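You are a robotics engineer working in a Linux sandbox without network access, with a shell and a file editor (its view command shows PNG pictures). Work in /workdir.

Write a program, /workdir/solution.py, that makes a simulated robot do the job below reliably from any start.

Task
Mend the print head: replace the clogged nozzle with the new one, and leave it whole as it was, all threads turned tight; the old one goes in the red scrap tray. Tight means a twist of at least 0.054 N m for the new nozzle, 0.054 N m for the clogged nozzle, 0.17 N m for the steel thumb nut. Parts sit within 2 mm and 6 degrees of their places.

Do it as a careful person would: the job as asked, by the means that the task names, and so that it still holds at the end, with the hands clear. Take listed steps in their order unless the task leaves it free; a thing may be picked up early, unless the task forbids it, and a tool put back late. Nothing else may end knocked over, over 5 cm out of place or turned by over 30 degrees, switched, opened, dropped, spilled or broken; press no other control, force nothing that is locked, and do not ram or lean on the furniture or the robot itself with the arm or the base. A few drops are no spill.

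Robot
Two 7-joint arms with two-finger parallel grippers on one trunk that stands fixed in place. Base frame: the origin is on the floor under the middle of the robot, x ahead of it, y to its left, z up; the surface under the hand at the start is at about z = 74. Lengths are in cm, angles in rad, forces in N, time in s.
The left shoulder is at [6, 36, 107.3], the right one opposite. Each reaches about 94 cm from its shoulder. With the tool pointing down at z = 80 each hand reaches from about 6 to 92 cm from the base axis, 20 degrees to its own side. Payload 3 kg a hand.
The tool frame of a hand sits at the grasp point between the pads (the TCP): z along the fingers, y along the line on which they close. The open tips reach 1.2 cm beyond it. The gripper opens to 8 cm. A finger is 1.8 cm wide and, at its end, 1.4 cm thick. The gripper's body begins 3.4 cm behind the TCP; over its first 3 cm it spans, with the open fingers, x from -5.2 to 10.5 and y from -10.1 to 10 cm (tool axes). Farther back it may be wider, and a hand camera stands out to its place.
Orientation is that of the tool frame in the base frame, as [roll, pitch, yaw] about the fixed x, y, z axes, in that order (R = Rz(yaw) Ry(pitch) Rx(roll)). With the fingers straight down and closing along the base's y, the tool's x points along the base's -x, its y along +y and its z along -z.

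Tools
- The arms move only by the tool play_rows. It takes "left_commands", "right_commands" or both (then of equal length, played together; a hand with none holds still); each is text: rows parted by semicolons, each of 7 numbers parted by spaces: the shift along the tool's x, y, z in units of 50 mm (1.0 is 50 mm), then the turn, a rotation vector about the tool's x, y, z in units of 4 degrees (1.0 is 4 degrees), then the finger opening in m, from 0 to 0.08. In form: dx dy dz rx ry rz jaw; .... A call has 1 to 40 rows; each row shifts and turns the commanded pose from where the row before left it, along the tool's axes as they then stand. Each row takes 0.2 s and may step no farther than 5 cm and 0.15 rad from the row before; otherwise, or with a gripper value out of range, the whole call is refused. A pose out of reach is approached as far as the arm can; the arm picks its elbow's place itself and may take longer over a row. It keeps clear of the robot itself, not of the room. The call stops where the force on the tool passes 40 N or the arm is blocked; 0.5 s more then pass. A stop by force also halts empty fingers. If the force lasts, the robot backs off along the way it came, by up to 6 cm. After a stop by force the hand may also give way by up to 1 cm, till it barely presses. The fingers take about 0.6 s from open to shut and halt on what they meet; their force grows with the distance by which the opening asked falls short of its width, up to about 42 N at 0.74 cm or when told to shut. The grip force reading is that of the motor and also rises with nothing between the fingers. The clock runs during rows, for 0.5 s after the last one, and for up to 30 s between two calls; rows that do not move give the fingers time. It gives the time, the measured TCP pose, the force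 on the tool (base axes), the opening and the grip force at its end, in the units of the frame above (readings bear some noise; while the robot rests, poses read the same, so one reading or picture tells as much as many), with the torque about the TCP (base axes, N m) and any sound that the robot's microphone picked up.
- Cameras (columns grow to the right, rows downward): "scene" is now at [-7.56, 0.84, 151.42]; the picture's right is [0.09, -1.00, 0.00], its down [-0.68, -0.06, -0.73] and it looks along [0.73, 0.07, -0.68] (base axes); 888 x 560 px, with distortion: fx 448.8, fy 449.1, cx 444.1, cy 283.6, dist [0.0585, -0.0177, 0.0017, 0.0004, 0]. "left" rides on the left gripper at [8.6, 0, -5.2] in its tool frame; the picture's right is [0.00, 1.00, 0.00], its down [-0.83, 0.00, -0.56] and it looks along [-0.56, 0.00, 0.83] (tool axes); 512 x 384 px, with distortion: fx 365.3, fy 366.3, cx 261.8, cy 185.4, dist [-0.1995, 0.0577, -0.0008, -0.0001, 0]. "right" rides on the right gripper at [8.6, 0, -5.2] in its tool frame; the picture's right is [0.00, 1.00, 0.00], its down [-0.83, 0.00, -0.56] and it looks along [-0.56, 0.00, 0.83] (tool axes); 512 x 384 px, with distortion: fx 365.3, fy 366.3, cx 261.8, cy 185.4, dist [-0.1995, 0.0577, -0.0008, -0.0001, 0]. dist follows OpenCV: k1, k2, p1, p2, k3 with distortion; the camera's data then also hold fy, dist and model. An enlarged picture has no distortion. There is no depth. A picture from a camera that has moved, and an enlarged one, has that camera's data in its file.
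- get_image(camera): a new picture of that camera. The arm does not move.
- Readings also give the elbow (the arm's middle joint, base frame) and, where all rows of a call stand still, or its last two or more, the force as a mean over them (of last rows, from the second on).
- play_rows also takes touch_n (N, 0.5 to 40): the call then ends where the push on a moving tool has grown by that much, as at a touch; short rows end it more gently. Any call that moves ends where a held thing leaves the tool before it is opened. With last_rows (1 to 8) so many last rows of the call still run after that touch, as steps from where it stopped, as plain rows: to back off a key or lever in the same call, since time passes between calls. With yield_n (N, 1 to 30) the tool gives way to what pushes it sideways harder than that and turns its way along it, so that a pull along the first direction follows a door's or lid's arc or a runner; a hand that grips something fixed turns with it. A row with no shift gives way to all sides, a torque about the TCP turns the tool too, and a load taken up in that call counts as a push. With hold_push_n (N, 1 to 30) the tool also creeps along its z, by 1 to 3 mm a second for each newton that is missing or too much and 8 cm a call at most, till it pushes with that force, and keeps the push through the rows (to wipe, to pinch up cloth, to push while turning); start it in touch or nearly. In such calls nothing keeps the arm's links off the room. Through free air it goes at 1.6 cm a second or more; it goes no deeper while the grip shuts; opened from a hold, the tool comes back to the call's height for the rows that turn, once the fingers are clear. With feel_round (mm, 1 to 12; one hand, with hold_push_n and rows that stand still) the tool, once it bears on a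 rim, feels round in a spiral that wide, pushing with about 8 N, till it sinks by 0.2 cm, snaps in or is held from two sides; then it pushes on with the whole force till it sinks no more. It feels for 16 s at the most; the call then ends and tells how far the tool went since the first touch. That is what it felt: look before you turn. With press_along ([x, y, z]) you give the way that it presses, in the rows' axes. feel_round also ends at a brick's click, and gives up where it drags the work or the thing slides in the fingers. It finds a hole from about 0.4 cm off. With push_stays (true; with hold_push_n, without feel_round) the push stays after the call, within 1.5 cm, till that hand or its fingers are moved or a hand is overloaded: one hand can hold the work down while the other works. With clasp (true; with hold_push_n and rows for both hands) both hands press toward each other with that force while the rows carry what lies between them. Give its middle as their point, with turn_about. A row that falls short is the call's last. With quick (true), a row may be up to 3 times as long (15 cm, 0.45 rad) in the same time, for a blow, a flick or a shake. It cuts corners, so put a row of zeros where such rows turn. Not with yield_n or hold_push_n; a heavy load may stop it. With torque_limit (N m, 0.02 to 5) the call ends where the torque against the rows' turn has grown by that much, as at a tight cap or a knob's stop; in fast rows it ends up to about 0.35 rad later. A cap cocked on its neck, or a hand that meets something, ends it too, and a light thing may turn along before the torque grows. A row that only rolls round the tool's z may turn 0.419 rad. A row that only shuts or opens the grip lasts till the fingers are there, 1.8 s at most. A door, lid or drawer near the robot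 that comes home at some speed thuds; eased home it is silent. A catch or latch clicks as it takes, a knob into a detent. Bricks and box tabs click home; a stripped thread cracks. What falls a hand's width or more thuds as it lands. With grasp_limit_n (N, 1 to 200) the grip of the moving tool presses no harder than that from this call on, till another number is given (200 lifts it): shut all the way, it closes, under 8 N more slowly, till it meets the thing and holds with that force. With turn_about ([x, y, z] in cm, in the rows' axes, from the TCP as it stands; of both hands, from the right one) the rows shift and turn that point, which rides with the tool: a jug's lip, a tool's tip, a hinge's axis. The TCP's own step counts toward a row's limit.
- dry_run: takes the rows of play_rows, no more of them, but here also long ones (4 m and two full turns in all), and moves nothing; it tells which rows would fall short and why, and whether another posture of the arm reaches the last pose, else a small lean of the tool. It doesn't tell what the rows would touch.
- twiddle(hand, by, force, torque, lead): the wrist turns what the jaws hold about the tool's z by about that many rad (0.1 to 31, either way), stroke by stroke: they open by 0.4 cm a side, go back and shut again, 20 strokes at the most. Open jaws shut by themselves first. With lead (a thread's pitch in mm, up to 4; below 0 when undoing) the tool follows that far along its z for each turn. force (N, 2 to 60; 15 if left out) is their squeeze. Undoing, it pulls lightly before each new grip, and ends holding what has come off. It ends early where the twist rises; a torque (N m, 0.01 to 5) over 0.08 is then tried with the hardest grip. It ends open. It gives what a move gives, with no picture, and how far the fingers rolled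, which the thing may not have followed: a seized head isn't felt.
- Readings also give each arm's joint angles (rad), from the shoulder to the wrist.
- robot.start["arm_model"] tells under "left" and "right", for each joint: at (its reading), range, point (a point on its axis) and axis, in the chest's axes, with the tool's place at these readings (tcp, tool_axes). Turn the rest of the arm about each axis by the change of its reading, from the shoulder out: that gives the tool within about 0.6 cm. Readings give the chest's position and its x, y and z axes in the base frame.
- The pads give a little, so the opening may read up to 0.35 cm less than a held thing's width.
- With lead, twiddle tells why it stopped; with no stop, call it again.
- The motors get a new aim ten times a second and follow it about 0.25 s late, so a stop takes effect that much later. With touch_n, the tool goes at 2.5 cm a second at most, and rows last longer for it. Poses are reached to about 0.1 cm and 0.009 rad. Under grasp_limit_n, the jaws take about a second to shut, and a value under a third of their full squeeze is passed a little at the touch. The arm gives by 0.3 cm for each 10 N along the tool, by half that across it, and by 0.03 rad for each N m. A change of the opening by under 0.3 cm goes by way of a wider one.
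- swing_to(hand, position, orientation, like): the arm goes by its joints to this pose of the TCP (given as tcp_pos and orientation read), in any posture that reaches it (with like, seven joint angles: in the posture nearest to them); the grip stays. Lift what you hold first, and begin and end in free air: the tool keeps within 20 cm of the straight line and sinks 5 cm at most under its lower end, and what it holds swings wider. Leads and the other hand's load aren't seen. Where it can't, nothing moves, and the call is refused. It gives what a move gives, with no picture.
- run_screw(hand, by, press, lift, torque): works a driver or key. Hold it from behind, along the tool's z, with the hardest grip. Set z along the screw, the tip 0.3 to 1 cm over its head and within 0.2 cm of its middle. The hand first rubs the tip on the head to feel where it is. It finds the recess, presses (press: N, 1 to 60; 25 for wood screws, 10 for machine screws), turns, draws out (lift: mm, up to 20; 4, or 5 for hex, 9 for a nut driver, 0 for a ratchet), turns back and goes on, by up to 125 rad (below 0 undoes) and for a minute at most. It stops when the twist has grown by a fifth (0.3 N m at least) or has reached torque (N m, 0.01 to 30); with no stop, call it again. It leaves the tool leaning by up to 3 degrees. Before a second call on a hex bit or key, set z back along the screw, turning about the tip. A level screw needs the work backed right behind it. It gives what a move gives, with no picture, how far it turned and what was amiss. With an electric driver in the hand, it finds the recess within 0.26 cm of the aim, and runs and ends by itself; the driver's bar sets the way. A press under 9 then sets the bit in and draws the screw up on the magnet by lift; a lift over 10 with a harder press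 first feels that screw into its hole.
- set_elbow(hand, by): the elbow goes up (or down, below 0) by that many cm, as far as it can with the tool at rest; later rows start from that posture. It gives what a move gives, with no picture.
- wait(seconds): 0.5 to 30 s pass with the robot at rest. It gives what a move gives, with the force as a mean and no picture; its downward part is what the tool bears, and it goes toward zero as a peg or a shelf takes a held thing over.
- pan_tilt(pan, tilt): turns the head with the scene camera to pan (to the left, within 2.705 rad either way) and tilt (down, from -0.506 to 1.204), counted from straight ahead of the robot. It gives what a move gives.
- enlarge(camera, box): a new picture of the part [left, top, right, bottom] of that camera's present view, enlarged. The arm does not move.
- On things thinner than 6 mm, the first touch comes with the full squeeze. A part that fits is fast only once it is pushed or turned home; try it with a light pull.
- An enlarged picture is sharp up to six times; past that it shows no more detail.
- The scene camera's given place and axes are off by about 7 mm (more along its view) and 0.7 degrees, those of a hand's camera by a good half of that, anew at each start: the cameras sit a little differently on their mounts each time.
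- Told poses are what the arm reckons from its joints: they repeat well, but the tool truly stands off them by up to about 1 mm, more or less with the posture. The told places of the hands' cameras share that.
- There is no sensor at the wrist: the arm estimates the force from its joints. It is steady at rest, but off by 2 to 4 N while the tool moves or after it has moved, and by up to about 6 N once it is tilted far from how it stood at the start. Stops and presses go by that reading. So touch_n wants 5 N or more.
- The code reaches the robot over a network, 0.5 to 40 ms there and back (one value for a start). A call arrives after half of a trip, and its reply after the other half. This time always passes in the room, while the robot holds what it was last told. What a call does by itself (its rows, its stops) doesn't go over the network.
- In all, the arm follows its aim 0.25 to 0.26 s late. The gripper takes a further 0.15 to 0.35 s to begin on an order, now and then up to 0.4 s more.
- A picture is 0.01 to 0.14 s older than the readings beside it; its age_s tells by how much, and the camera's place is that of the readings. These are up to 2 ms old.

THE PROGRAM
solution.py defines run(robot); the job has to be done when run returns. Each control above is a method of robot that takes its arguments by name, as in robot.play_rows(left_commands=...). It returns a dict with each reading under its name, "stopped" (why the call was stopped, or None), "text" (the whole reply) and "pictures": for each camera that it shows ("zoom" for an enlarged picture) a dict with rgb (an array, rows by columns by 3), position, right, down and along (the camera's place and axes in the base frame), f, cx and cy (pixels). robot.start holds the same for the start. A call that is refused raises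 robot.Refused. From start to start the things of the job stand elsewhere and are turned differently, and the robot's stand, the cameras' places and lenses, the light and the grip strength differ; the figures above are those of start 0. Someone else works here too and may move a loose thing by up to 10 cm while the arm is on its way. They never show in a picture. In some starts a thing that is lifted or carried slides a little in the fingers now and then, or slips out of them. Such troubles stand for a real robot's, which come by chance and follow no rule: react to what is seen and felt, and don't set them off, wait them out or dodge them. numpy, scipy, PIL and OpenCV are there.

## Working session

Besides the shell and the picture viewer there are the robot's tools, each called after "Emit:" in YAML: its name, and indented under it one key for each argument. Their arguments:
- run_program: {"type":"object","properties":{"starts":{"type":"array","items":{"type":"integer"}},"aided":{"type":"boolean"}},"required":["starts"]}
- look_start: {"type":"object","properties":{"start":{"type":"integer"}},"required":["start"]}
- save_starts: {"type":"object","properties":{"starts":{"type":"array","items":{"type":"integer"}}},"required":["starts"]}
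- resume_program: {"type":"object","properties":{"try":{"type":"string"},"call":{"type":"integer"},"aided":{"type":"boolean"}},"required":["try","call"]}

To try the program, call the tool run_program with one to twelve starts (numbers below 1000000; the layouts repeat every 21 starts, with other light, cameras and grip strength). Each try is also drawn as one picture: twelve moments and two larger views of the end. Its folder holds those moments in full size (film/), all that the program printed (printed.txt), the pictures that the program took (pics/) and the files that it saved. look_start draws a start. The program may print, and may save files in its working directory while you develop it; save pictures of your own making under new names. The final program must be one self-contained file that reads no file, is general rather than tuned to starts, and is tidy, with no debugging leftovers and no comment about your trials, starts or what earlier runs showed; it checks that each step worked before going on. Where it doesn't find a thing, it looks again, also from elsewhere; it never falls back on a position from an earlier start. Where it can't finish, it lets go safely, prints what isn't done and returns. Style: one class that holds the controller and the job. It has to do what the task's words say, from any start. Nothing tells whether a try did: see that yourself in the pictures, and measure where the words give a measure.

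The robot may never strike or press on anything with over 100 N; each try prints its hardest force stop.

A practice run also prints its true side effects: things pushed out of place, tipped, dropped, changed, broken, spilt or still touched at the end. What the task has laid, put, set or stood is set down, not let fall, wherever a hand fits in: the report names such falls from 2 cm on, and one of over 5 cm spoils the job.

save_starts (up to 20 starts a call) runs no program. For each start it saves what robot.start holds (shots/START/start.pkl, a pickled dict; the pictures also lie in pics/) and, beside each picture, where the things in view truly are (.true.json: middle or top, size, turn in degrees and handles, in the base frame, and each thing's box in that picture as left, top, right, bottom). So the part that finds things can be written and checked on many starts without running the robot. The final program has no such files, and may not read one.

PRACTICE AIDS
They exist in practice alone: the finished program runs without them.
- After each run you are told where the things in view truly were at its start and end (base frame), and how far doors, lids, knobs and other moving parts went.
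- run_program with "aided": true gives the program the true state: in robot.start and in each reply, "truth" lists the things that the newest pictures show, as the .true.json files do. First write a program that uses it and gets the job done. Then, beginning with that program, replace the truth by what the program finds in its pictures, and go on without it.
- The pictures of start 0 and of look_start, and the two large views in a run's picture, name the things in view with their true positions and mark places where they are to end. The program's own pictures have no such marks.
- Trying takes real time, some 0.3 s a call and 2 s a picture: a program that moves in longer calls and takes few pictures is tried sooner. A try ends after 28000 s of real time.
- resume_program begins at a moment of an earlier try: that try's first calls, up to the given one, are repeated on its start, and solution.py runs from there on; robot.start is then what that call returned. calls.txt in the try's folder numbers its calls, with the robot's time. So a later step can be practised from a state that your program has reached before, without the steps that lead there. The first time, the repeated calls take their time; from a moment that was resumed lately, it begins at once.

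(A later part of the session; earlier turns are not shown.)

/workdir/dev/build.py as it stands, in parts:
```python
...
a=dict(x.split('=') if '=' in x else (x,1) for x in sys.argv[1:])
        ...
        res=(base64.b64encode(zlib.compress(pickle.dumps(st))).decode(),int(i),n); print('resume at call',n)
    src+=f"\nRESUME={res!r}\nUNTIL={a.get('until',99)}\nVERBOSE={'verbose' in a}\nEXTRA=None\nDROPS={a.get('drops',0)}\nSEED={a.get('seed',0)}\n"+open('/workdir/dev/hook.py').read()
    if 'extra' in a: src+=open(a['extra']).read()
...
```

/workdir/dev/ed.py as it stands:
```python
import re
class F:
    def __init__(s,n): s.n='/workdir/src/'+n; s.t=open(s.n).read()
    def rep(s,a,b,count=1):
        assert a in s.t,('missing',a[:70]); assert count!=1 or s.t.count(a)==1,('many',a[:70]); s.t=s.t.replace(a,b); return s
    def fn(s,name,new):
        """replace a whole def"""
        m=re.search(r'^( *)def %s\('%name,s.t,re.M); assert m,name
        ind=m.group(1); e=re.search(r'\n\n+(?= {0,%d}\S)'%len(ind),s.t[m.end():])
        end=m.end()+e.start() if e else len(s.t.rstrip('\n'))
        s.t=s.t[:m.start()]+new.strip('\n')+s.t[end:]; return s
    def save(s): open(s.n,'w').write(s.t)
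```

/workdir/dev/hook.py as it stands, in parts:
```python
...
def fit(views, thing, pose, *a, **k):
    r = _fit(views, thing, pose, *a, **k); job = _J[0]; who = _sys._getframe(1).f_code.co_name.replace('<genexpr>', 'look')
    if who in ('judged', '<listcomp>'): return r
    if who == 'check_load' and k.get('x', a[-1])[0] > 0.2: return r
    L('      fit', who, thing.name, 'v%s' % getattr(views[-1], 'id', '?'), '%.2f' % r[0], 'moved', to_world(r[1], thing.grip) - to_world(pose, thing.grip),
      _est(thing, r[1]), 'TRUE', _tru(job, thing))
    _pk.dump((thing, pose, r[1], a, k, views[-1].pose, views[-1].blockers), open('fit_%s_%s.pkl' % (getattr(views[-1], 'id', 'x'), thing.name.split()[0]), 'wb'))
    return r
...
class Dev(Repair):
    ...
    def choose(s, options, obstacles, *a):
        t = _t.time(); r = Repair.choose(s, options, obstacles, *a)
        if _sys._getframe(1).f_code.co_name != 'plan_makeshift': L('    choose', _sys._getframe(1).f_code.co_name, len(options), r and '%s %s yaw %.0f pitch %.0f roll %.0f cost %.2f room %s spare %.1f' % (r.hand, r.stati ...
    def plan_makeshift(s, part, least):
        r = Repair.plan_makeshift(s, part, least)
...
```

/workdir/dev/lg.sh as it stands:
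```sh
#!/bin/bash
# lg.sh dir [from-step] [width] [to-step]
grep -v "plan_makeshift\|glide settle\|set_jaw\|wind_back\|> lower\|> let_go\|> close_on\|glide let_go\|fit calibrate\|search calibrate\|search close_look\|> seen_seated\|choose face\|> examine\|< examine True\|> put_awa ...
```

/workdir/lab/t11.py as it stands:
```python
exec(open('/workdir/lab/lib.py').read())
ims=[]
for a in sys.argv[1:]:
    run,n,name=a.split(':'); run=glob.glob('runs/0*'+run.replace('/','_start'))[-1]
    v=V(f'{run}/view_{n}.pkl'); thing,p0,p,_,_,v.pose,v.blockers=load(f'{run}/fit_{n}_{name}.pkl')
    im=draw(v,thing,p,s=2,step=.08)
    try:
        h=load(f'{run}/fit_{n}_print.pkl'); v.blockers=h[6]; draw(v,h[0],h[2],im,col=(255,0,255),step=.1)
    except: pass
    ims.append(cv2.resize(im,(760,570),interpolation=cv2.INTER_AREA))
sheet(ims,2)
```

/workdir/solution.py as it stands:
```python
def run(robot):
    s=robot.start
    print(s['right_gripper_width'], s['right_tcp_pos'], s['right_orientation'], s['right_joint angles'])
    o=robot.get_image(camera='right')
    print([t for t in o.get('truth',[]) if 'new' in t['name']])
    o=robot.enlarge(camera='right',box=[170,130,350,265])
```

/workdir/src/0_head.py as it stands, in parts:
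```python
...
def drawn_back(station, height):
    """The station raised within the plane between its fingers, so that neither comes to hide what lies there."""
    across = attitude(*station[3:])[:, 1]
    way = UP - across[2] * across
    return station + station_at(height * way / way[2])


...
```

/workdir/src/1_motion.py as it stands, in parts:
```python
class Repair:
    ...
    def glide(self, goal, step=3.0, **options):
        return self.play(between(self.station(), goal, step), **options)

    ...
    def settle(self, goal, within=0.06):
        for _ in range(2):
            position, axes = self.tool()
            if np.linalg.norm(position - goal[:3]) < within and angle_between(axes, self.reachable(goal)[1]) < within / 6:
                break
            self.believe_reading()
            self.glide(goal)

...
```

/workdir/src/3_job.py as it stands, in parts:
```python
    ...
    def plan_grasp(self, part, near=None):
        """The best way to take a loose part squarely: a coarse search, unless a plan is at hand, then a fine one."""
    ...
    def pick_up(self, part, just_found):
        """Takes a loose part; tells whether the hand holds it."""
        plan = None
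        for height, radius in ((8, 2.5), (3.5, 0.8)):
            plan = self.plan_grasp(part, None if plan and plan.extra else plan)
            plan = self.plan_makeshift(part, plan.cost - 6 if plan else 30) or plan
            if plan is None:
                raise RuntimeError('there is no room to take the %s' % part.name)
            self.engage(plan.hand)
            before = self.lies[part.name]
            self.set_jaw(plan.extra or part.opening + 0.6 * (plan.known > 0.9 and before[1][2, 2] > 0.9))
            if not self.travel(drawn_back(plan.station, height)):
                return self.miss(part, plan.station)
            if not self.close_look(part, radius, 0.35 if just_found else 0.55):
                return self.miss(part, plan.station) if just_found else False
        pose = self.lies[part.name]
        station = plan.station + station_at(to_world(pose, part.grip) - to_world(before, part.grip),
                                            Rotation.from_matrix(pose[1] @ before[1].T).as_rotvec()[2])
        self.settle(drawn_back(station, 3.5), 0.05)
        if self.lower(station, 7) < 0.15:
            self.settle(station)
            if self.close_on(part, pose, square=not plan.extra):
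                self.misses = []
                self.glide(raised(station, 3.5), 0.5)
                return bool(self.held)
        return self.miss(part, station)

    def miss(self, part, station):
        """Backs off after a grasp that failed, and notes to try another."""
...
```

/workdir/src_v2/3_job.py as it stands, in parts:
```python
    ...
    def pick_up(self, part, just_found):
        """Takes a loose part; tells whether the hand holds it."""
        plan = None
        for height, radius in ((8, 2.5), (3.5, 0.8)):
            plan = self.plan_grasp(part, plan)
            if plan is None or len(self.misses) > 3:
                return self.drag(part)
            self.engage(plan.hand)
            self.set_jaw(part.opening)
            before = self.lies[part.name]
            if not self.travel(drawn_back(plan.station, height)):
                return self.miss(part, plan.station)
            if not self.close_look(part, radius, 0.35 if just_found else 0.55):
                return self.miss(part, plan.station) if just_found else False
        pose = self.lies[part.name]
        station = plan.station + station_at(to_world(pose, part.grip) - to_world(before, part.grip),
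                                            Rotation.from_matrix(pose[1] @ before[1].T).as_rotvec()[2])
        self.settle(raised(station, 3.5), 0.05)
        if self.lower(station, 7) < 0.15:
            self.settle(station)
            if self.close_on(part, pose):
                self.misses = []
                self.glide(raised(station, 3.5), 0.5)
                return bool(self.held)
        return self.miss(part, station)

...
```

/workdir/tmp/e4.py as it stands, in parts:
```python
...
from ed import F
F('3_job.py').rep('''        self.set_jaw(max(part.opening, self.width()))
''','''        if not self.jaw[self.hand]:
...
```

```bash
cd /workdir; grep "fit look\|search verify\|search close\|> miss" runs/035_start49/log.txt | sed 's/  */ /g' | cut -c1-170 | head -24; ls runs/035_start49/fit_*new.pkl | head -6; python3 lab/t11.py $(ls runs/035_start49/fit_*new.pkl | sed 's/.*fit_\([0-9]*\)_new.pkl/35\/49:\1:new/' | head -4)
```

```text
 search close_look new nozzle 0.25
 fit look new nozzle v182 0.84 moved [ 0.05 -0.02 0. ] [78.13 19.14 74.82] yaw 4 tilt 90.0 TRUE ([77.9, 19.2, 74.8], 95.0, 90)
 fit look new nozzle v182 0.84 moved [-0.03 0.08 0. ] [78.13 19.14 74.82] yaw 4 tilt 90.0 TRUE ([77.9, 19.2, 74.8], 95.0, 90)
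 search verify new nozzle 0.31
 search close_look new nozzle 0.05
 fit look new nozzle v185 0.71 moved [ 0.07 -0.14 0. ] [78.2 19. 74.82] yaw 4 tilt 90.0 TRUE ([77.9, 19.2, 74.8], 95.0, 90)
 fit look new nozzle v185 0.74 moved [-0.03 0.04 0. ] [78.11 18.79 74.82] yaw -5 tilt 90.0 TRUE ([77.9, 19.2, 74.8], 95.0, 90)
 search verify new nozzle 0.05
 > miss #185 t409 new nozzle
 search close_look new nozzle 0.28
 fit look new nozzle v198 0.87 moved [ 0.01 -0.02 0. ] [78.12 19.13 74.88] yaw 3 tilt 90.0 TRUE ([77.9, 19.2, 74.8], 95.0, 90)
 fit look new nozzle v198 0.83 moved [-0. 0.11 0. ] [78.12 19.07 74.88] yaw 2 tilt 90.0 TRUE ([77.9, 19.2, 74.8], 95.0, 90)
 search verify new nozzle 0.28
 search close_look new nozzle 0.00
 fit look new nozzle v201 0.83 moved [-0.07 -0.01 0. ] [78.05 19.12 74.88] yaw 4 tilt 90.0 TRUE ([77.9, 19.2, 74.8], 95.0, 90)
 fit look new nozzle v201 0.83 moved [-0.07 -0.01 0. ] [78.05 19.12 74.88] yaw 4 tilt 90.0 TRUE ([77.9, 19.2, 74.8], 95.0, 90)
 search verify new nozzle 0.00
 > miss #201 t448 new nozzle
 search close_look new nozzle 0.30
 fit look new nozzle v214 0.95 moved [-0.01 0.01 0. ] [78.1 19.16 74.84] yaw 4 tilt 90.0 TRUE ([77.9, 19.2, 74.8], 95.0, 90)
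 fit look new nozzle v214 0.95 moved [-0.01 0.01 0. ] [78.1 19.16 74.84] yaw 4 tilt 90.0 TRUE ([77.9, 19.2, 74.8], 95.0, 90)
 search verify new nozzle 0.27
 search close_look new nozzle 0.25
 fit look new nozzle v217 0.85 moved [-0.04 -0.02 0. ] [78.06 19.15 74.84] yaw 5 tilt 90.0 TRUE ([77.9, 19.2, 74.8], 95.0, 90)
runs/035_start49/fit_182_new.pkl
runs/035_start49/fit_185_new.pkl
runs/035_start49/fit_198_new.pkl
runs/035_start49/fit_201_new.pkl
runs/035_start49/fit_214_new.pkl
runs/035_start49/fit_217_new.pkl
```

View /workdir/tmp/m.png

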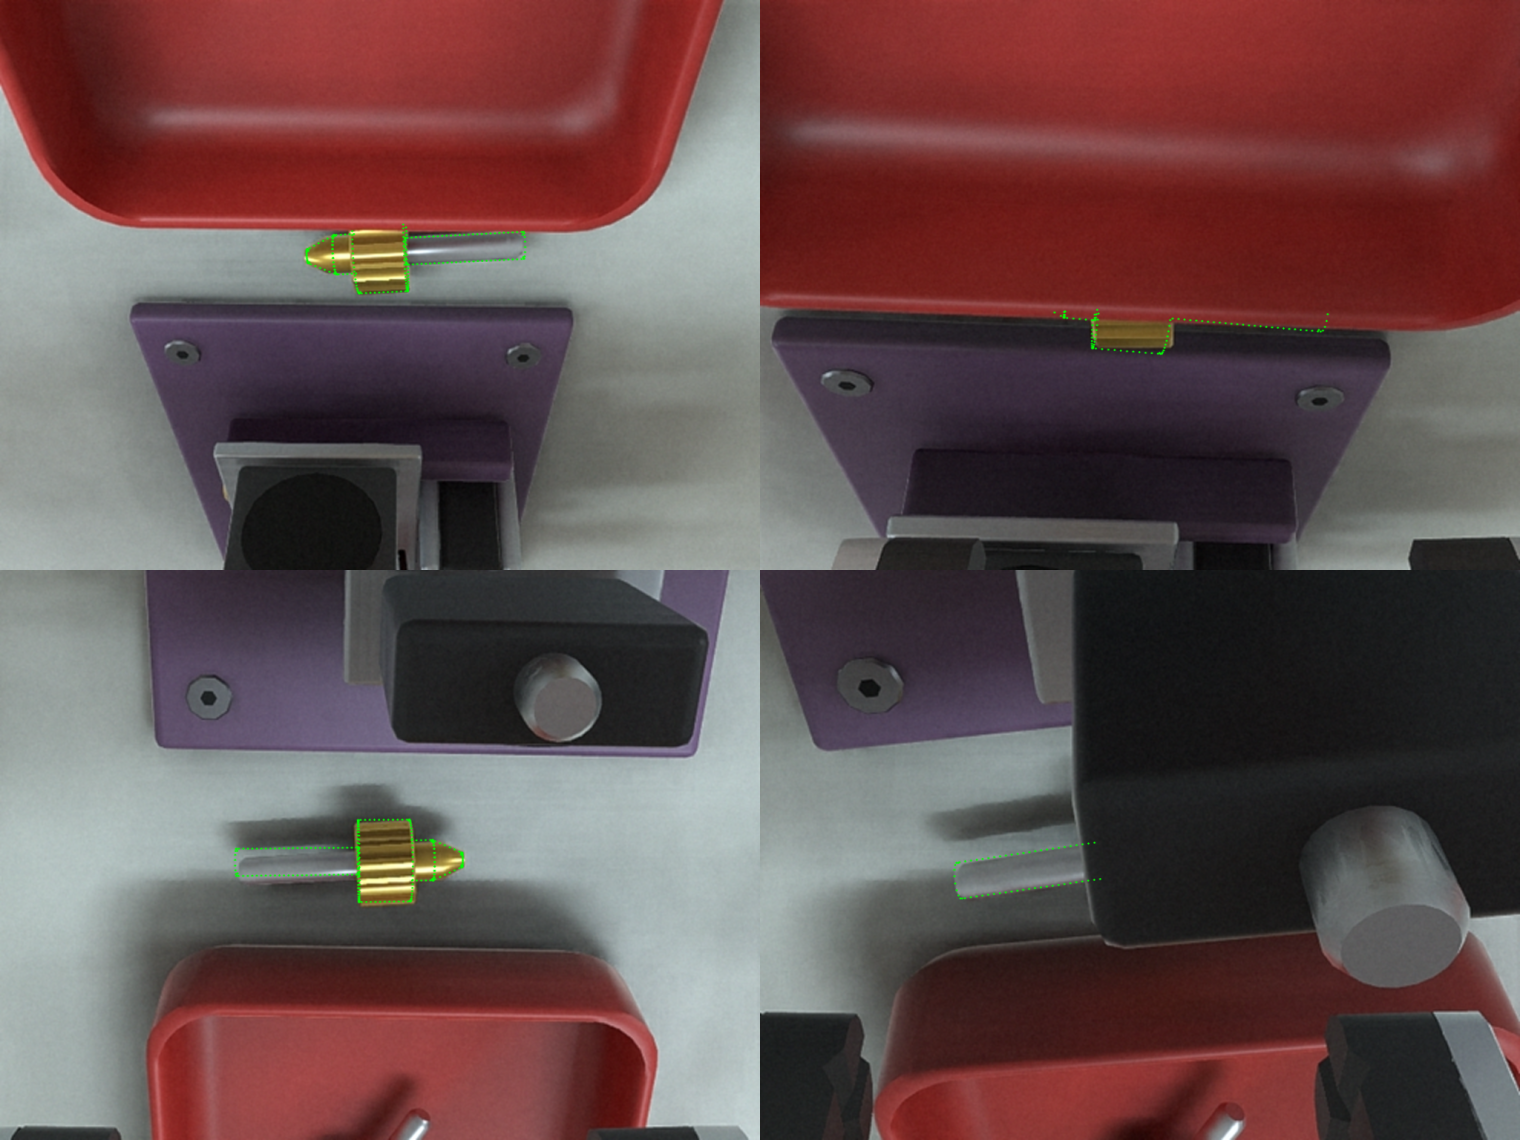

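```bash
cd /workdir; python3 - <<'EOF'
import sys,re; sys.path.insert(0,'/workdir/dev')
from ed import F
F('3_job.py').rep('''            plan = self.plan_grasp(part, None if plan and plan.extra else plan)
''','''            plan = self.plan_grasp(part, plan)
''').rep('''                return self.miss(part, plan.station) if just_found else False
''','''                return self.miss(part, plan.station) if just_found else False
            if plan.extra:
                break
''').rep("        self.settle(drawn_back(station, 3.5), 0.05)\n","        self.glide(drawn_back(station, 3.5), 1.5)\n        self.settle(drawn_back(station, 3.5), 0.05)\n").save()
EOF
python3 dev/build.py resume=runs/032_start24:7 view=252 until=8
```

```text
resume at call 252
```

Emit:
resume_program:
  try: "032_start24"
  call: 252
  aided: true

```text
start 24: the program ran to its end; ended at 577 s after 13 calls; force stops 0; side effects: none; picture: runs/036_start24/film.png
truly, at the start (base frame, cm): cooling duct middle [76.4, -4.8, 81.2], turned -90.0 degrees; new nozzle middle [71.4, -13.8, 76.0], turned 158.0 degrees; silicone heater cover middle [76.0, -4.0, 80.7], turned -90.0 degrees; steel thumb nut middle [76.0, -9.0, 81.5], turned -90.0 degrees; clogged nozzle middle [76.0, -4.0, 80.4], turned -90.0 degrees; red scrap tray top [77.0, 11.5, 74.4], turned -90.0 degrees; printed plant pot middle [65.0, -34.0, 76.4], turned -90.0 degrees; printed impeller middle [65.0, -43.0, 75.3], turned -70.0 degrees; red scrap tray middle [77.0, 11.5, 75.2], turned -90.0 degrees; shipping label middle [84.2, -39.3, 81.5], turned -45.0 degrees; label feeder middle [86.1, -37.4, 77.7], turned -45.0 degrees; small shipping carton left bottom flap middle [64.5, -58.0, 74.8],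 turned to 0.0 degrees (shut 90.0, open 0.0)
truly, at the end (base frame, cm): cooling duct middle [61.3, 4.4, 76.4], turned -88.0 degrees; new nozzle middle [76.0, -4.0, 80.4], turned 158.0 degrees; silicone heater cover middle [76.0, -4.0, 80.7], turned -88.0 degrees; steel thumb nut middle [65.0, -4.5, 74.9], turned -31.0 degrees; clogged nozzle middle [76.2, 11.4, 75.1], turned 89.0 degrees; red scrap tray top [77.0, 11.5, 74.4], turned -90.0 degrees; printed plant pot middle [65.0, -34.0, 76.4], turned -90.0 degrees; printed impeller middle [65.0, -43.0, 75.3], turned -70.0 degrees
truly, parts that move: small shipping carton left bottom flap turns from 90 (shut) to 0 (open) degrees: 0 at the start, 0 to 0 on the way, 0 at the end; small shipping carton left wall turns from 90 (shut) to 0 (open) degrees: 2 at the start, 2 to 2 on the way, 2 at the end; small shipping carton left top flap turns from 90 (shut) to 0 (open) degrees: 0 at the start, 0 to 0 on the way, 0 at the end; small shipping carton front bottom flap turns from 90 (shut) to 0 (open) degrees: 0 at the start, 0 to 0 on the way, 0 at the end
FAILED put on the cooling duct #261 RuntimeError('there is no room to take the cooling duct')
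{'finds': 1}
```

```bash
cd /workdir; grep -v "choose face" runs/036_start24/log.txt | sed 's/  */ /g' | cut -c1-200 | head -20
```

```text
== 7 put on the cooling duct #253 t543 real 0
 > find #253 t543 cooling duct
 scan cooling duct v256 3 ['0.45 [61.33 4.37 76.56] yaw -90 tilt 90.0', '0.03 [76.05 12.41 76.95] yaw 20 tilt 90.0', '0.03 [73.95 9.26 76.56] yaw 40 tilt 90.0'] TRUE ([61.3, 4.4, 76.4], -88.0, 90)
 scan cooling duct v257 1 ['0.45 [61.34 4.38 76.56] yaw -90 tilt 90.0'] TRUE ([61.3, 4.4, 76.4], -88.0, 90)
 > examine #257 t547 cooling duct
 stance cooling duct [259, 261] 0.85 [61.35 4.35 76.4 ] yaw -178 tilt 90.0 axis [-1. -0.04 0. ] TRUE ([61.3, 4.4, 76.4], -88.0, 90)
 < examine True
 > pick_up #261 t556 cooling duct
Traceback (most recent call last):
 File "solution.py", line 1802, in run
 try: step()
 ~~~~^^
 File "solution.py", line 1624, in put_on
 if sought and self.in_seat(part) or (self.held or self.pick_up(part, sought)) and self.set_in():
 ~~~~~~~~~~~~^^^^^^^^^^^^^^
 File "solution.py", line 1754, in f
 r = getattr(Repair, name)(s, *a, **k)
 File "solution.py", line 1327, in pick_up
 raise RuntimeError('there is no room to take the %s' % part.name)
RuntimeError: there is no room to take the cooling duct
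```

```bash
cd /workdir; python3 - <<'EOF'
t=open('/workdir/dev/hook.py').read()
t=t.replace("'%.1fs' % (_t.time() - t)); return r","'%.1fs' % (_t.time() - t))\n        return r")
open('/workdir/dev/hook.py','w').write(t)
EOF
python3 dev/build.py resume=runs/032_start24:7 view=252 until=8
```

```text
resume at call 252
```

Emit:
resume_program:
  try: "032_start24"
  call: 252
  aided: true

```text
start 24: the program ran to its end; ended at 644 s after 58 calls; force stops 0; side effects: none; picture: runs/037_start24/film.png
truly, at the start (base frame, cm): cooling duct middle [76.4, -4.8, 81.2], turned -90.0 degrees; new nozzle middle [71.4, -13.8, 76.0], turned 158.0 degrees; silicone heater cover middle [76.0, -4.0, 80.7], turned -90.0 degrees; steel thumb nut middle [76.0, -9.0, 81.5], turned -90.0 degrees; clogged nozzle middle [76.0, -4.0, 80.4], turned -90.0 degrees; red scrap tray top [77.0, 11.5, 74.4], turned -90.0 degrees; printed plant pot middle [65.0, -34.0, 76.4], turned -90.0 degrees; printed impeller middle [65.0, -43.0, 75.3], turned -70.0 degrees; red scrap tray middle [77.0, 11.5, 75.2], turned -90.0 degrees; shipping label middle [84.2, -39.3, 81.5], turned -45.0 degrees; label feeder middle [86.1, -37.4, 77.7], turned -45.0 degrees; small shipping carton left bottom flap middle [64.5, -58.0, 74.8], turned to 0.0 degrees (shut 90.0, open 0.0)
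truly, at the end (base frame, cm): cooling duct middle [76.5, -4.8, 81.2], turned -90.0 degrees; new nozzle middle [76.0, -4.0, 80.4], turned 158.0 degrees; silicone heater cover middle [76.0, -4.0, 80.7], turned -88.0 degrees; steel thumb nut middle [65.0, -4.5, 74.9], turned -31.0 degrees; clogged nozzle middle [76.2, 11.4, 75.1], turned 89.0 degrees; red scrap tray top [77.0, 11.5, 74.4], turned -90.0 degrees; red scrap tray middle [77.0, 11.5, 75.2], turned -90.0 degrees; leaflet middle [102.3, -1.4, 87.3], turned -88.0 degrees; printed plant pot middle [65.0, -34.0, 76.4], turned -90.0 degrees; label feeder middle [86.1, -37.4, 77.7], turned -45.0 degrees; shipping label middle [84.2, -39.3, 81.5], turned -45.0 degrees; printed impeller middle [65.0, -43.0, 75.3], turned -70.0 degrees
truly, parts that move: small shipping carton left bottom flap turns from 90 (shut) to 0 (open) degrees: 0 at the start, 0 to 0 on the way, 0 at the end; small shipping carton left wall turns from 90 (shut) to 0 (open) degrees: 2 at the start, 2 to 2 on the way, 2 at the end; small shipping carton left top flap turns from 90 (shut) to 0 (open) degrees: 0 at the start, 0 to 0 on the way, 0 at the end; small shipping carton front bottom flap turns from 90 (shut) to 0 (open) degrees: 0 at the start, 0 to 0 on the way, 0 at the end
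{'finds': 2, 'parks': 1, 'setins': 2, 'makeshifts': 1}
done #310 t644 real 85
```

```bash
cd /workdir; dev/lg.sh 037_start24 7 150 | head -40; python3 dev/build.py resume=runs/032_start35:5 view=202 until=6
```

```text
== 7 put on the DUCT #253 t543 real 0
 > find #253 t543 DUCT
 scan DUCT v256 1 ['0.4 [61.3 4.3 76.5] yaw -90 tilt 90.0'] TRUE ([61.3, 4.4, 76.4], -88.0, 90)
 scan DUCT v257 3 ['0.4 [61.3 4.3 76.5] yaw -90 tilt 90.0 TRUE ([61.3, 4.4, 76.4], -88.0, 90)
 stance DUCT [259, 261] 0.8 [61.3 4.3 76.3] yaw -178 tilt 90.0 TRUE ([61.3, 4.4, 76.4], -88.0, 90)
 MAKESHIFT right [61.3 5.1 77.7] [92.2 0. 0. ] open 2.8 cost 0.0 [3. 2.4 3. ]
 fit look DUCT v264 0.9 [61.3 4.3 76.3] yaw -178 tilt 90.0 TRUE ([61.3, 4.4, 76.4], -88.0, 90)
 search verify DUCT 0.51
 < set_in False
 > park #272 t581
 choose park 3024 right [65.9 -17.9 77.6] yaw 90 pitch 0 roll -32 cost 7.6 room [3. 0.9 1.4] spare 6.0
 < lower 0.27
 < park False
 > find #278 t592 DUCT
 scan DUCT v281 1 ['0.5 [65.9 -18.8 75.0] yaw -90 tilt 0.0'] TRUE ([66.0, -18.8, 75.0], -94.0, 0)
 scan DUCT v282 1 ['0.5 [65.9 -18.8 75.0] yaw -90 tilt 0.0'] TRUE ([66.0, -18.8, 75.0], -94.0, 0)
 stance DUCT [284, 287] 0.9 [66. -18.8 75.0] yaw -94 tilt 0.0 TRUE ([66.0, -18.8, 75.0], -94.0, 0)
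 choose plan_grasp 292 right [66.0 -18.0 76.0] yaw 86 pitch 0 roll 0 cost 0.0 room [3. 0.8 2.7] spare 17.0
 choose plan_grasp 90 right [66.0 -18.0 76.0] yaw 86 pitch 0 roll 0 cost 0.0 room [3. 0.8 2.7] spare 17.0
 fit look DUCT v290 0.9 [66.0 -18.8 75.0] yaw -94 tilt 0.0 TRUE ([66.0, -18.8, 75.0], -94.0, 0)
 search verify DUCT 0.70
 choose plan_grasp 90 right [66.1 -18.0 76.0] yaw 86 pitch 0 roll 0 cost 0.0 room [3. 0.8 2.7] spare 17.0
 fit look DUCT v293 0.9 [66.0 -18.8 75.0] yaw -94 tilt 0.0 TRUE ([66.0, -18.8, 75.0], -94.0, 0)
 search verify DUCT 0.72
 choose set_in 1 right [76.5 -3.9 82.2] yaw 90 pitch 0 roll -0 cost 0.0 room [1.5 6.9 3. ] spare 3.1
 fit check_load DUCT v303 0.8 [76.5 -4.7 83.9] yaw -89 tilt 0.7 TRUE ([76.4, -4.8, 83.9], -90.0, 0)
 fit seen_seated DUCT v310 0.9 [76.5 -4.7 81.1] yaw -90 tilt 0.6 TRUE ([76.5, -4.8, 81.2], -90.0, 0)
 < set_in True
resume at call 202
```

Emit:
resume_program:
  try: "032_start35"
  call: 202
  aided: true

```text
start 35: the program ran to its end; ended at 645 s after 92 calls; force stops 0; side effects: none; picture: runs/038_start35/film.png
truly, at the start (base frame, cm): cooling duct middle [76.4, 5.2, 81.2], turned -90.0 degrees; new nozzle middle [92.4, -13.4, 76.0], turned -5.0 degrees; silicone heater cover middle [76.0, 6.0, 80.7], turned -90.0 degrees; steel thumb nut middle [76.0, 1.0, 81.5], turned -90.0 degrees; clogged nozzle middle [76.0, 6.0, 80.4], turned -90.0 degrees; red scrap tray top [77.0, 21.5, 74.4], turned -90.0 degrees; printed plant pot middle [65.0, -24.0, 76.4], turned -90.0 degrees; printed impeller middle [65.0, -33.0, 75.3], turned -70.0 degrees; shipping label middle [84.2, -29.3, 81.5], turned -45.0 degrees; label feeder middle [86.1, -27.4, 77.7], turned -45.0 degrees; red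 scrap tray middle [77.0, 21.5, 75.2], turned -90.0 degrees; small shipping carton left bottom flap middle [64.5, -48.0, 74.8], turned to 0.0 degrees (shut 90.0, open 0.0); small shipping carton left wall middle [73.0, -48.0, 74.8], turned to 2.0 degrees (shut 90.0, open 0.0); small shipping carton front bottom flap middle [64.1, -51.5, 74.2], turned to 0.0 degrees (shut 90.0, open 0.0); small shipping carton middle [73.0, -51.5, 74.2], turned -90.0 degrees; small shipping carton left top flap middle [81.5, -48.0, 74.8], turned to 0.0 degrees (shut 90.0, open 0.0)
truly, at the end (base frame, cm): cooling duct middle [62.1, 4.6, 75.0], turned -91.0 degrees; new nozzle middle [76.0, 6.0, 80.4], turned -37.0 degrees; silicone heater cover middle [67.8, 12.3, 75.1], turned -88.0 degrees; steel thumb nut middle [68.1, -5.1, 74.9], turned 2.0 degrees; clogged nozzle middle [76.6, 22.0, 75.1], turned -29.0 degrees; red scrap tray top [77.0, 21.5, 74.4], turned -90.0 degrees; red scrap tray middle [77.0, 21.5, 75.2], turned -90.0 degrees; leaflet middle [105.9, 10.3, 87.3], turned -92.0 degrees; printed plant pot middle [65.0, -24.0, 76.4], turned -90.0 degrees; label feeder middle [86.1, -27.4, 77.7], turned -45.0 degrees; shipping label middle [84.2, -29.3, 81.5], turned -45.0 degrees; printed impeller middle [65.0, -33.0, 75.3], turned -70.0 degrees; small shipping carton left bottom flap middle [64.5, -48.0, 74.8], turned to 0.0 degrees (shut 90.0, open 0.0)
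truly, parts that move: small shipping carton left bottom flap turns from 90 (shut) to 0 (open) degrees: 0 at the start, 0 to 0 on the way, 0 at the end; small shipping carton left wall turns from 90 (shut) to 0 (open) degrees: 2 at the start, 2 to 2 on the way, 2 at the end; small shipping carton front bottom flap turns from 90 (shut) to 0 (open) degrees: 0 at the start, 0 to 0 on the way, 0 at the end; small shipping carton left top flap turns from 90 (shut) to 0 (open) degrees: 0 at the start, 0 to 0 on the way, 0 at the end
{'finds': 2, 'parks': 1, 'setins': 2, 'makeshifts': 1}
done #294 t645 real 108
```

```bash
cd /workdir; dev/lg.sh 038_start35 5 150 | head -50
```

```text
== 5 put on the NEW #203 t461 real 1
 > find #203 t461 NEW
 scan NEW v206 1 ['0.3 [89.1 -11.7 74.7] yaw 70 tilt 90.0'] TRUE ([89.3, -11.4, 74.8], 79.0, 90)
 scan NEW v207 1 ['0.4 [89.2 -11.3 74.7] yaw 90 tilt 90.0'] TRUE ([89.3, -11.4, 74.8], 79.0, 90)
 stance NEW [209, 211] 0.8 [89.1 -11.4 74.7] yaw -191 tilt 90.0 TRUE ([89.3, -11.4, 74.8], 79.0, 90)
 choose plan_grasp 56 right [88.0 -11.2 75.7] yaw 169 pitch 40 roll 0 cost 16.6 room [3. 0.1 -0.9] spare 2.2
 choose plan_grasp 12 right [88.0 -11.2 75.7] yaw 169 pitch 40 roll 0 cost 16.6 room [3. 0.1 -0.9] spare 2.2
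 MAKESHIFT right [87.7 -11.0 75.7 ] [-20.5 -30. 0. ] open 2.3 cost 9.5 [3. 0.1 -0.1]
 fit look NEW v214 0.9 [89.2 -11.3 74.7] yaw -191 tilt 90.0 TRUE ([89.3, -11.4, 74.8], 79.0, 90)
 search verify NEW 0.47
 < set_in False
 > park #220 t492
 choose park 3600 right [74.7 -7.9 75.7 ] yaw 10 pitch -30 roll -0 cost 5.4 room [1.8 0.1 2.9] spare 12.7
 < lower -0.20
 < park False
 > find #224 t501 NEW
 scan NEW v230 1 ['0.3 [76.5 -7.8 76.0] yaw -90 tilt 0.0'] TRUE ([76.2, -7.6, 74.7], 100.0, 90)
 scan NEW v231 1 ['0.3 [76.3 -7.9 76.0] yaw -90 tilt 0.0'] TRUE ([76.2, -7.6, 74.7], 100.0, 90)
 stance NEW [233, 235] 0.8 [76.1 -7.5 74.5] yaw 10 tilt 90.0 TRUE ([76.2, -7.6, 74.7], 100.0, 90)
 choose plan_grasp 56 left [74.9 -7.7 75.5] yaw 10 pitch -10 roll 0 cost 8.7 room [0.0 0.1 2.9] spare 0.5
 choose plan_grasp 61 left [75.2 -7.7 75.5] yaw 10 pitch -15 roll 0 cost 6.6 room [0.2 0.1 2.8] spare 1.3
 fit look NEW v240 0.9 [76.4 -7.4 74.5] yaw 9 tilt 90.0 TRUE ([76.2, -7.6, 74.7], 100.0, 90)
 search verify NEW 0.49
 choose plan_grasp 41 left [75.7 -7.5 75.6] yaw 9 pitch -20 roll 0 cost 7.7 room [0.1 0.1 2.3] spare 1.9
 fit look NEW v243 0.8 [76.3 -7.4 74.5] yaw 9 tilt 90.0 TRUE ([76.2, -7.6, 74.7], 100.0, 90)
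 search verify NEW 0.50
 choose set_in 36 left [75.4 5.1 82.0] yaw -120 pitch 70 roll -0 cost 2.0 room [0.3 4.6 3. ] spare 2.1
 fit check_load NEW v254 0.7 [75.9 6.0 83.0] yaw -31 tilt 0.8 TRUE ([75.9, 5.9, 83.1], -38.0, 0)
 fit check_load NEW v254 0.8 [75.9 6.0 82.9] yaw -31 tilt 1.1 TRUE ([75.9, 5.9, 83.1], -38.0, 0)
 fit check_load NEW v254 0.6 [76.0 6.2 83.0] yaw -31 tilt 7.7 TRUE ([75.9, 5.9, 83.1], -38.0, 0)
 fit check_load NEW v254 0.7 [76.0 6.2 82.5] yaw -31 tilt 1.6 TRUE ([75.9, 5.9, 83.1], -38.0, 0)
 fit check_load NEW v254 0.8 [76.1 6.2 82.5] yaw -31 tilt 9.4 TRUE ([75.9, 5.9, 83.1], -38.0, 0)
 fit check_load NEW v254 0.8 [76.1 6.3 83.0] yaw -32 tilt 16.4 TRUE ([75.9, 5.9, 83.1], -38.0, 0)
 fit check_load NEW v254 0.5 [75.8 5.7 82.9] yaw -31 tilt 8.7 TRUE ([75.9, 5.9, 83.1], -38.0, 0)
 fit check_load NEW v254 0.6 [76.1 6.3 82.0] yaw -31 tilt 7.0 TRUE ([75.9, 5.9, 83.1], -38.0, 0)
 fit check_load NEW v254 0.6 [76.1 6.3 82.1] yaw -31 tilt 0.1 TRUE ([75.9, 5.9, 83.1], -38.0, 0)
 < lower 0.17
 fit seen_seated NEW v262 0.8 [76.0 6.0 80.8] yaw -90 tilt 0.4 TRUE ([76.0, 6.0, 80.8], -37.0, 0)
 < set_in True
 > tighten #262 t563 NEW
 fit seen_seated NEW v294 0.8 [76.0 6.0 80.3] yaw -90 tilt 1.1 TRUE ([76.0, 6.0, 80.4], -37.0, 0)
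 < tighten True
```

```bash
cd /workdir; python3 - <<'EOF'
t=open('/workdir/dev/hook.py').read()
t=t.replace("if who == 'check_load' and k.get('x', a[-1])[0] > 0.2: return r","if who == 'check_load' and a[-1][0] < 0.13: return r")
open('/workdir/dev/hook.py','w').write(t)
EOF
python3 dev/build.py drops=0.2 seed=2
```

```text
(no output)
```

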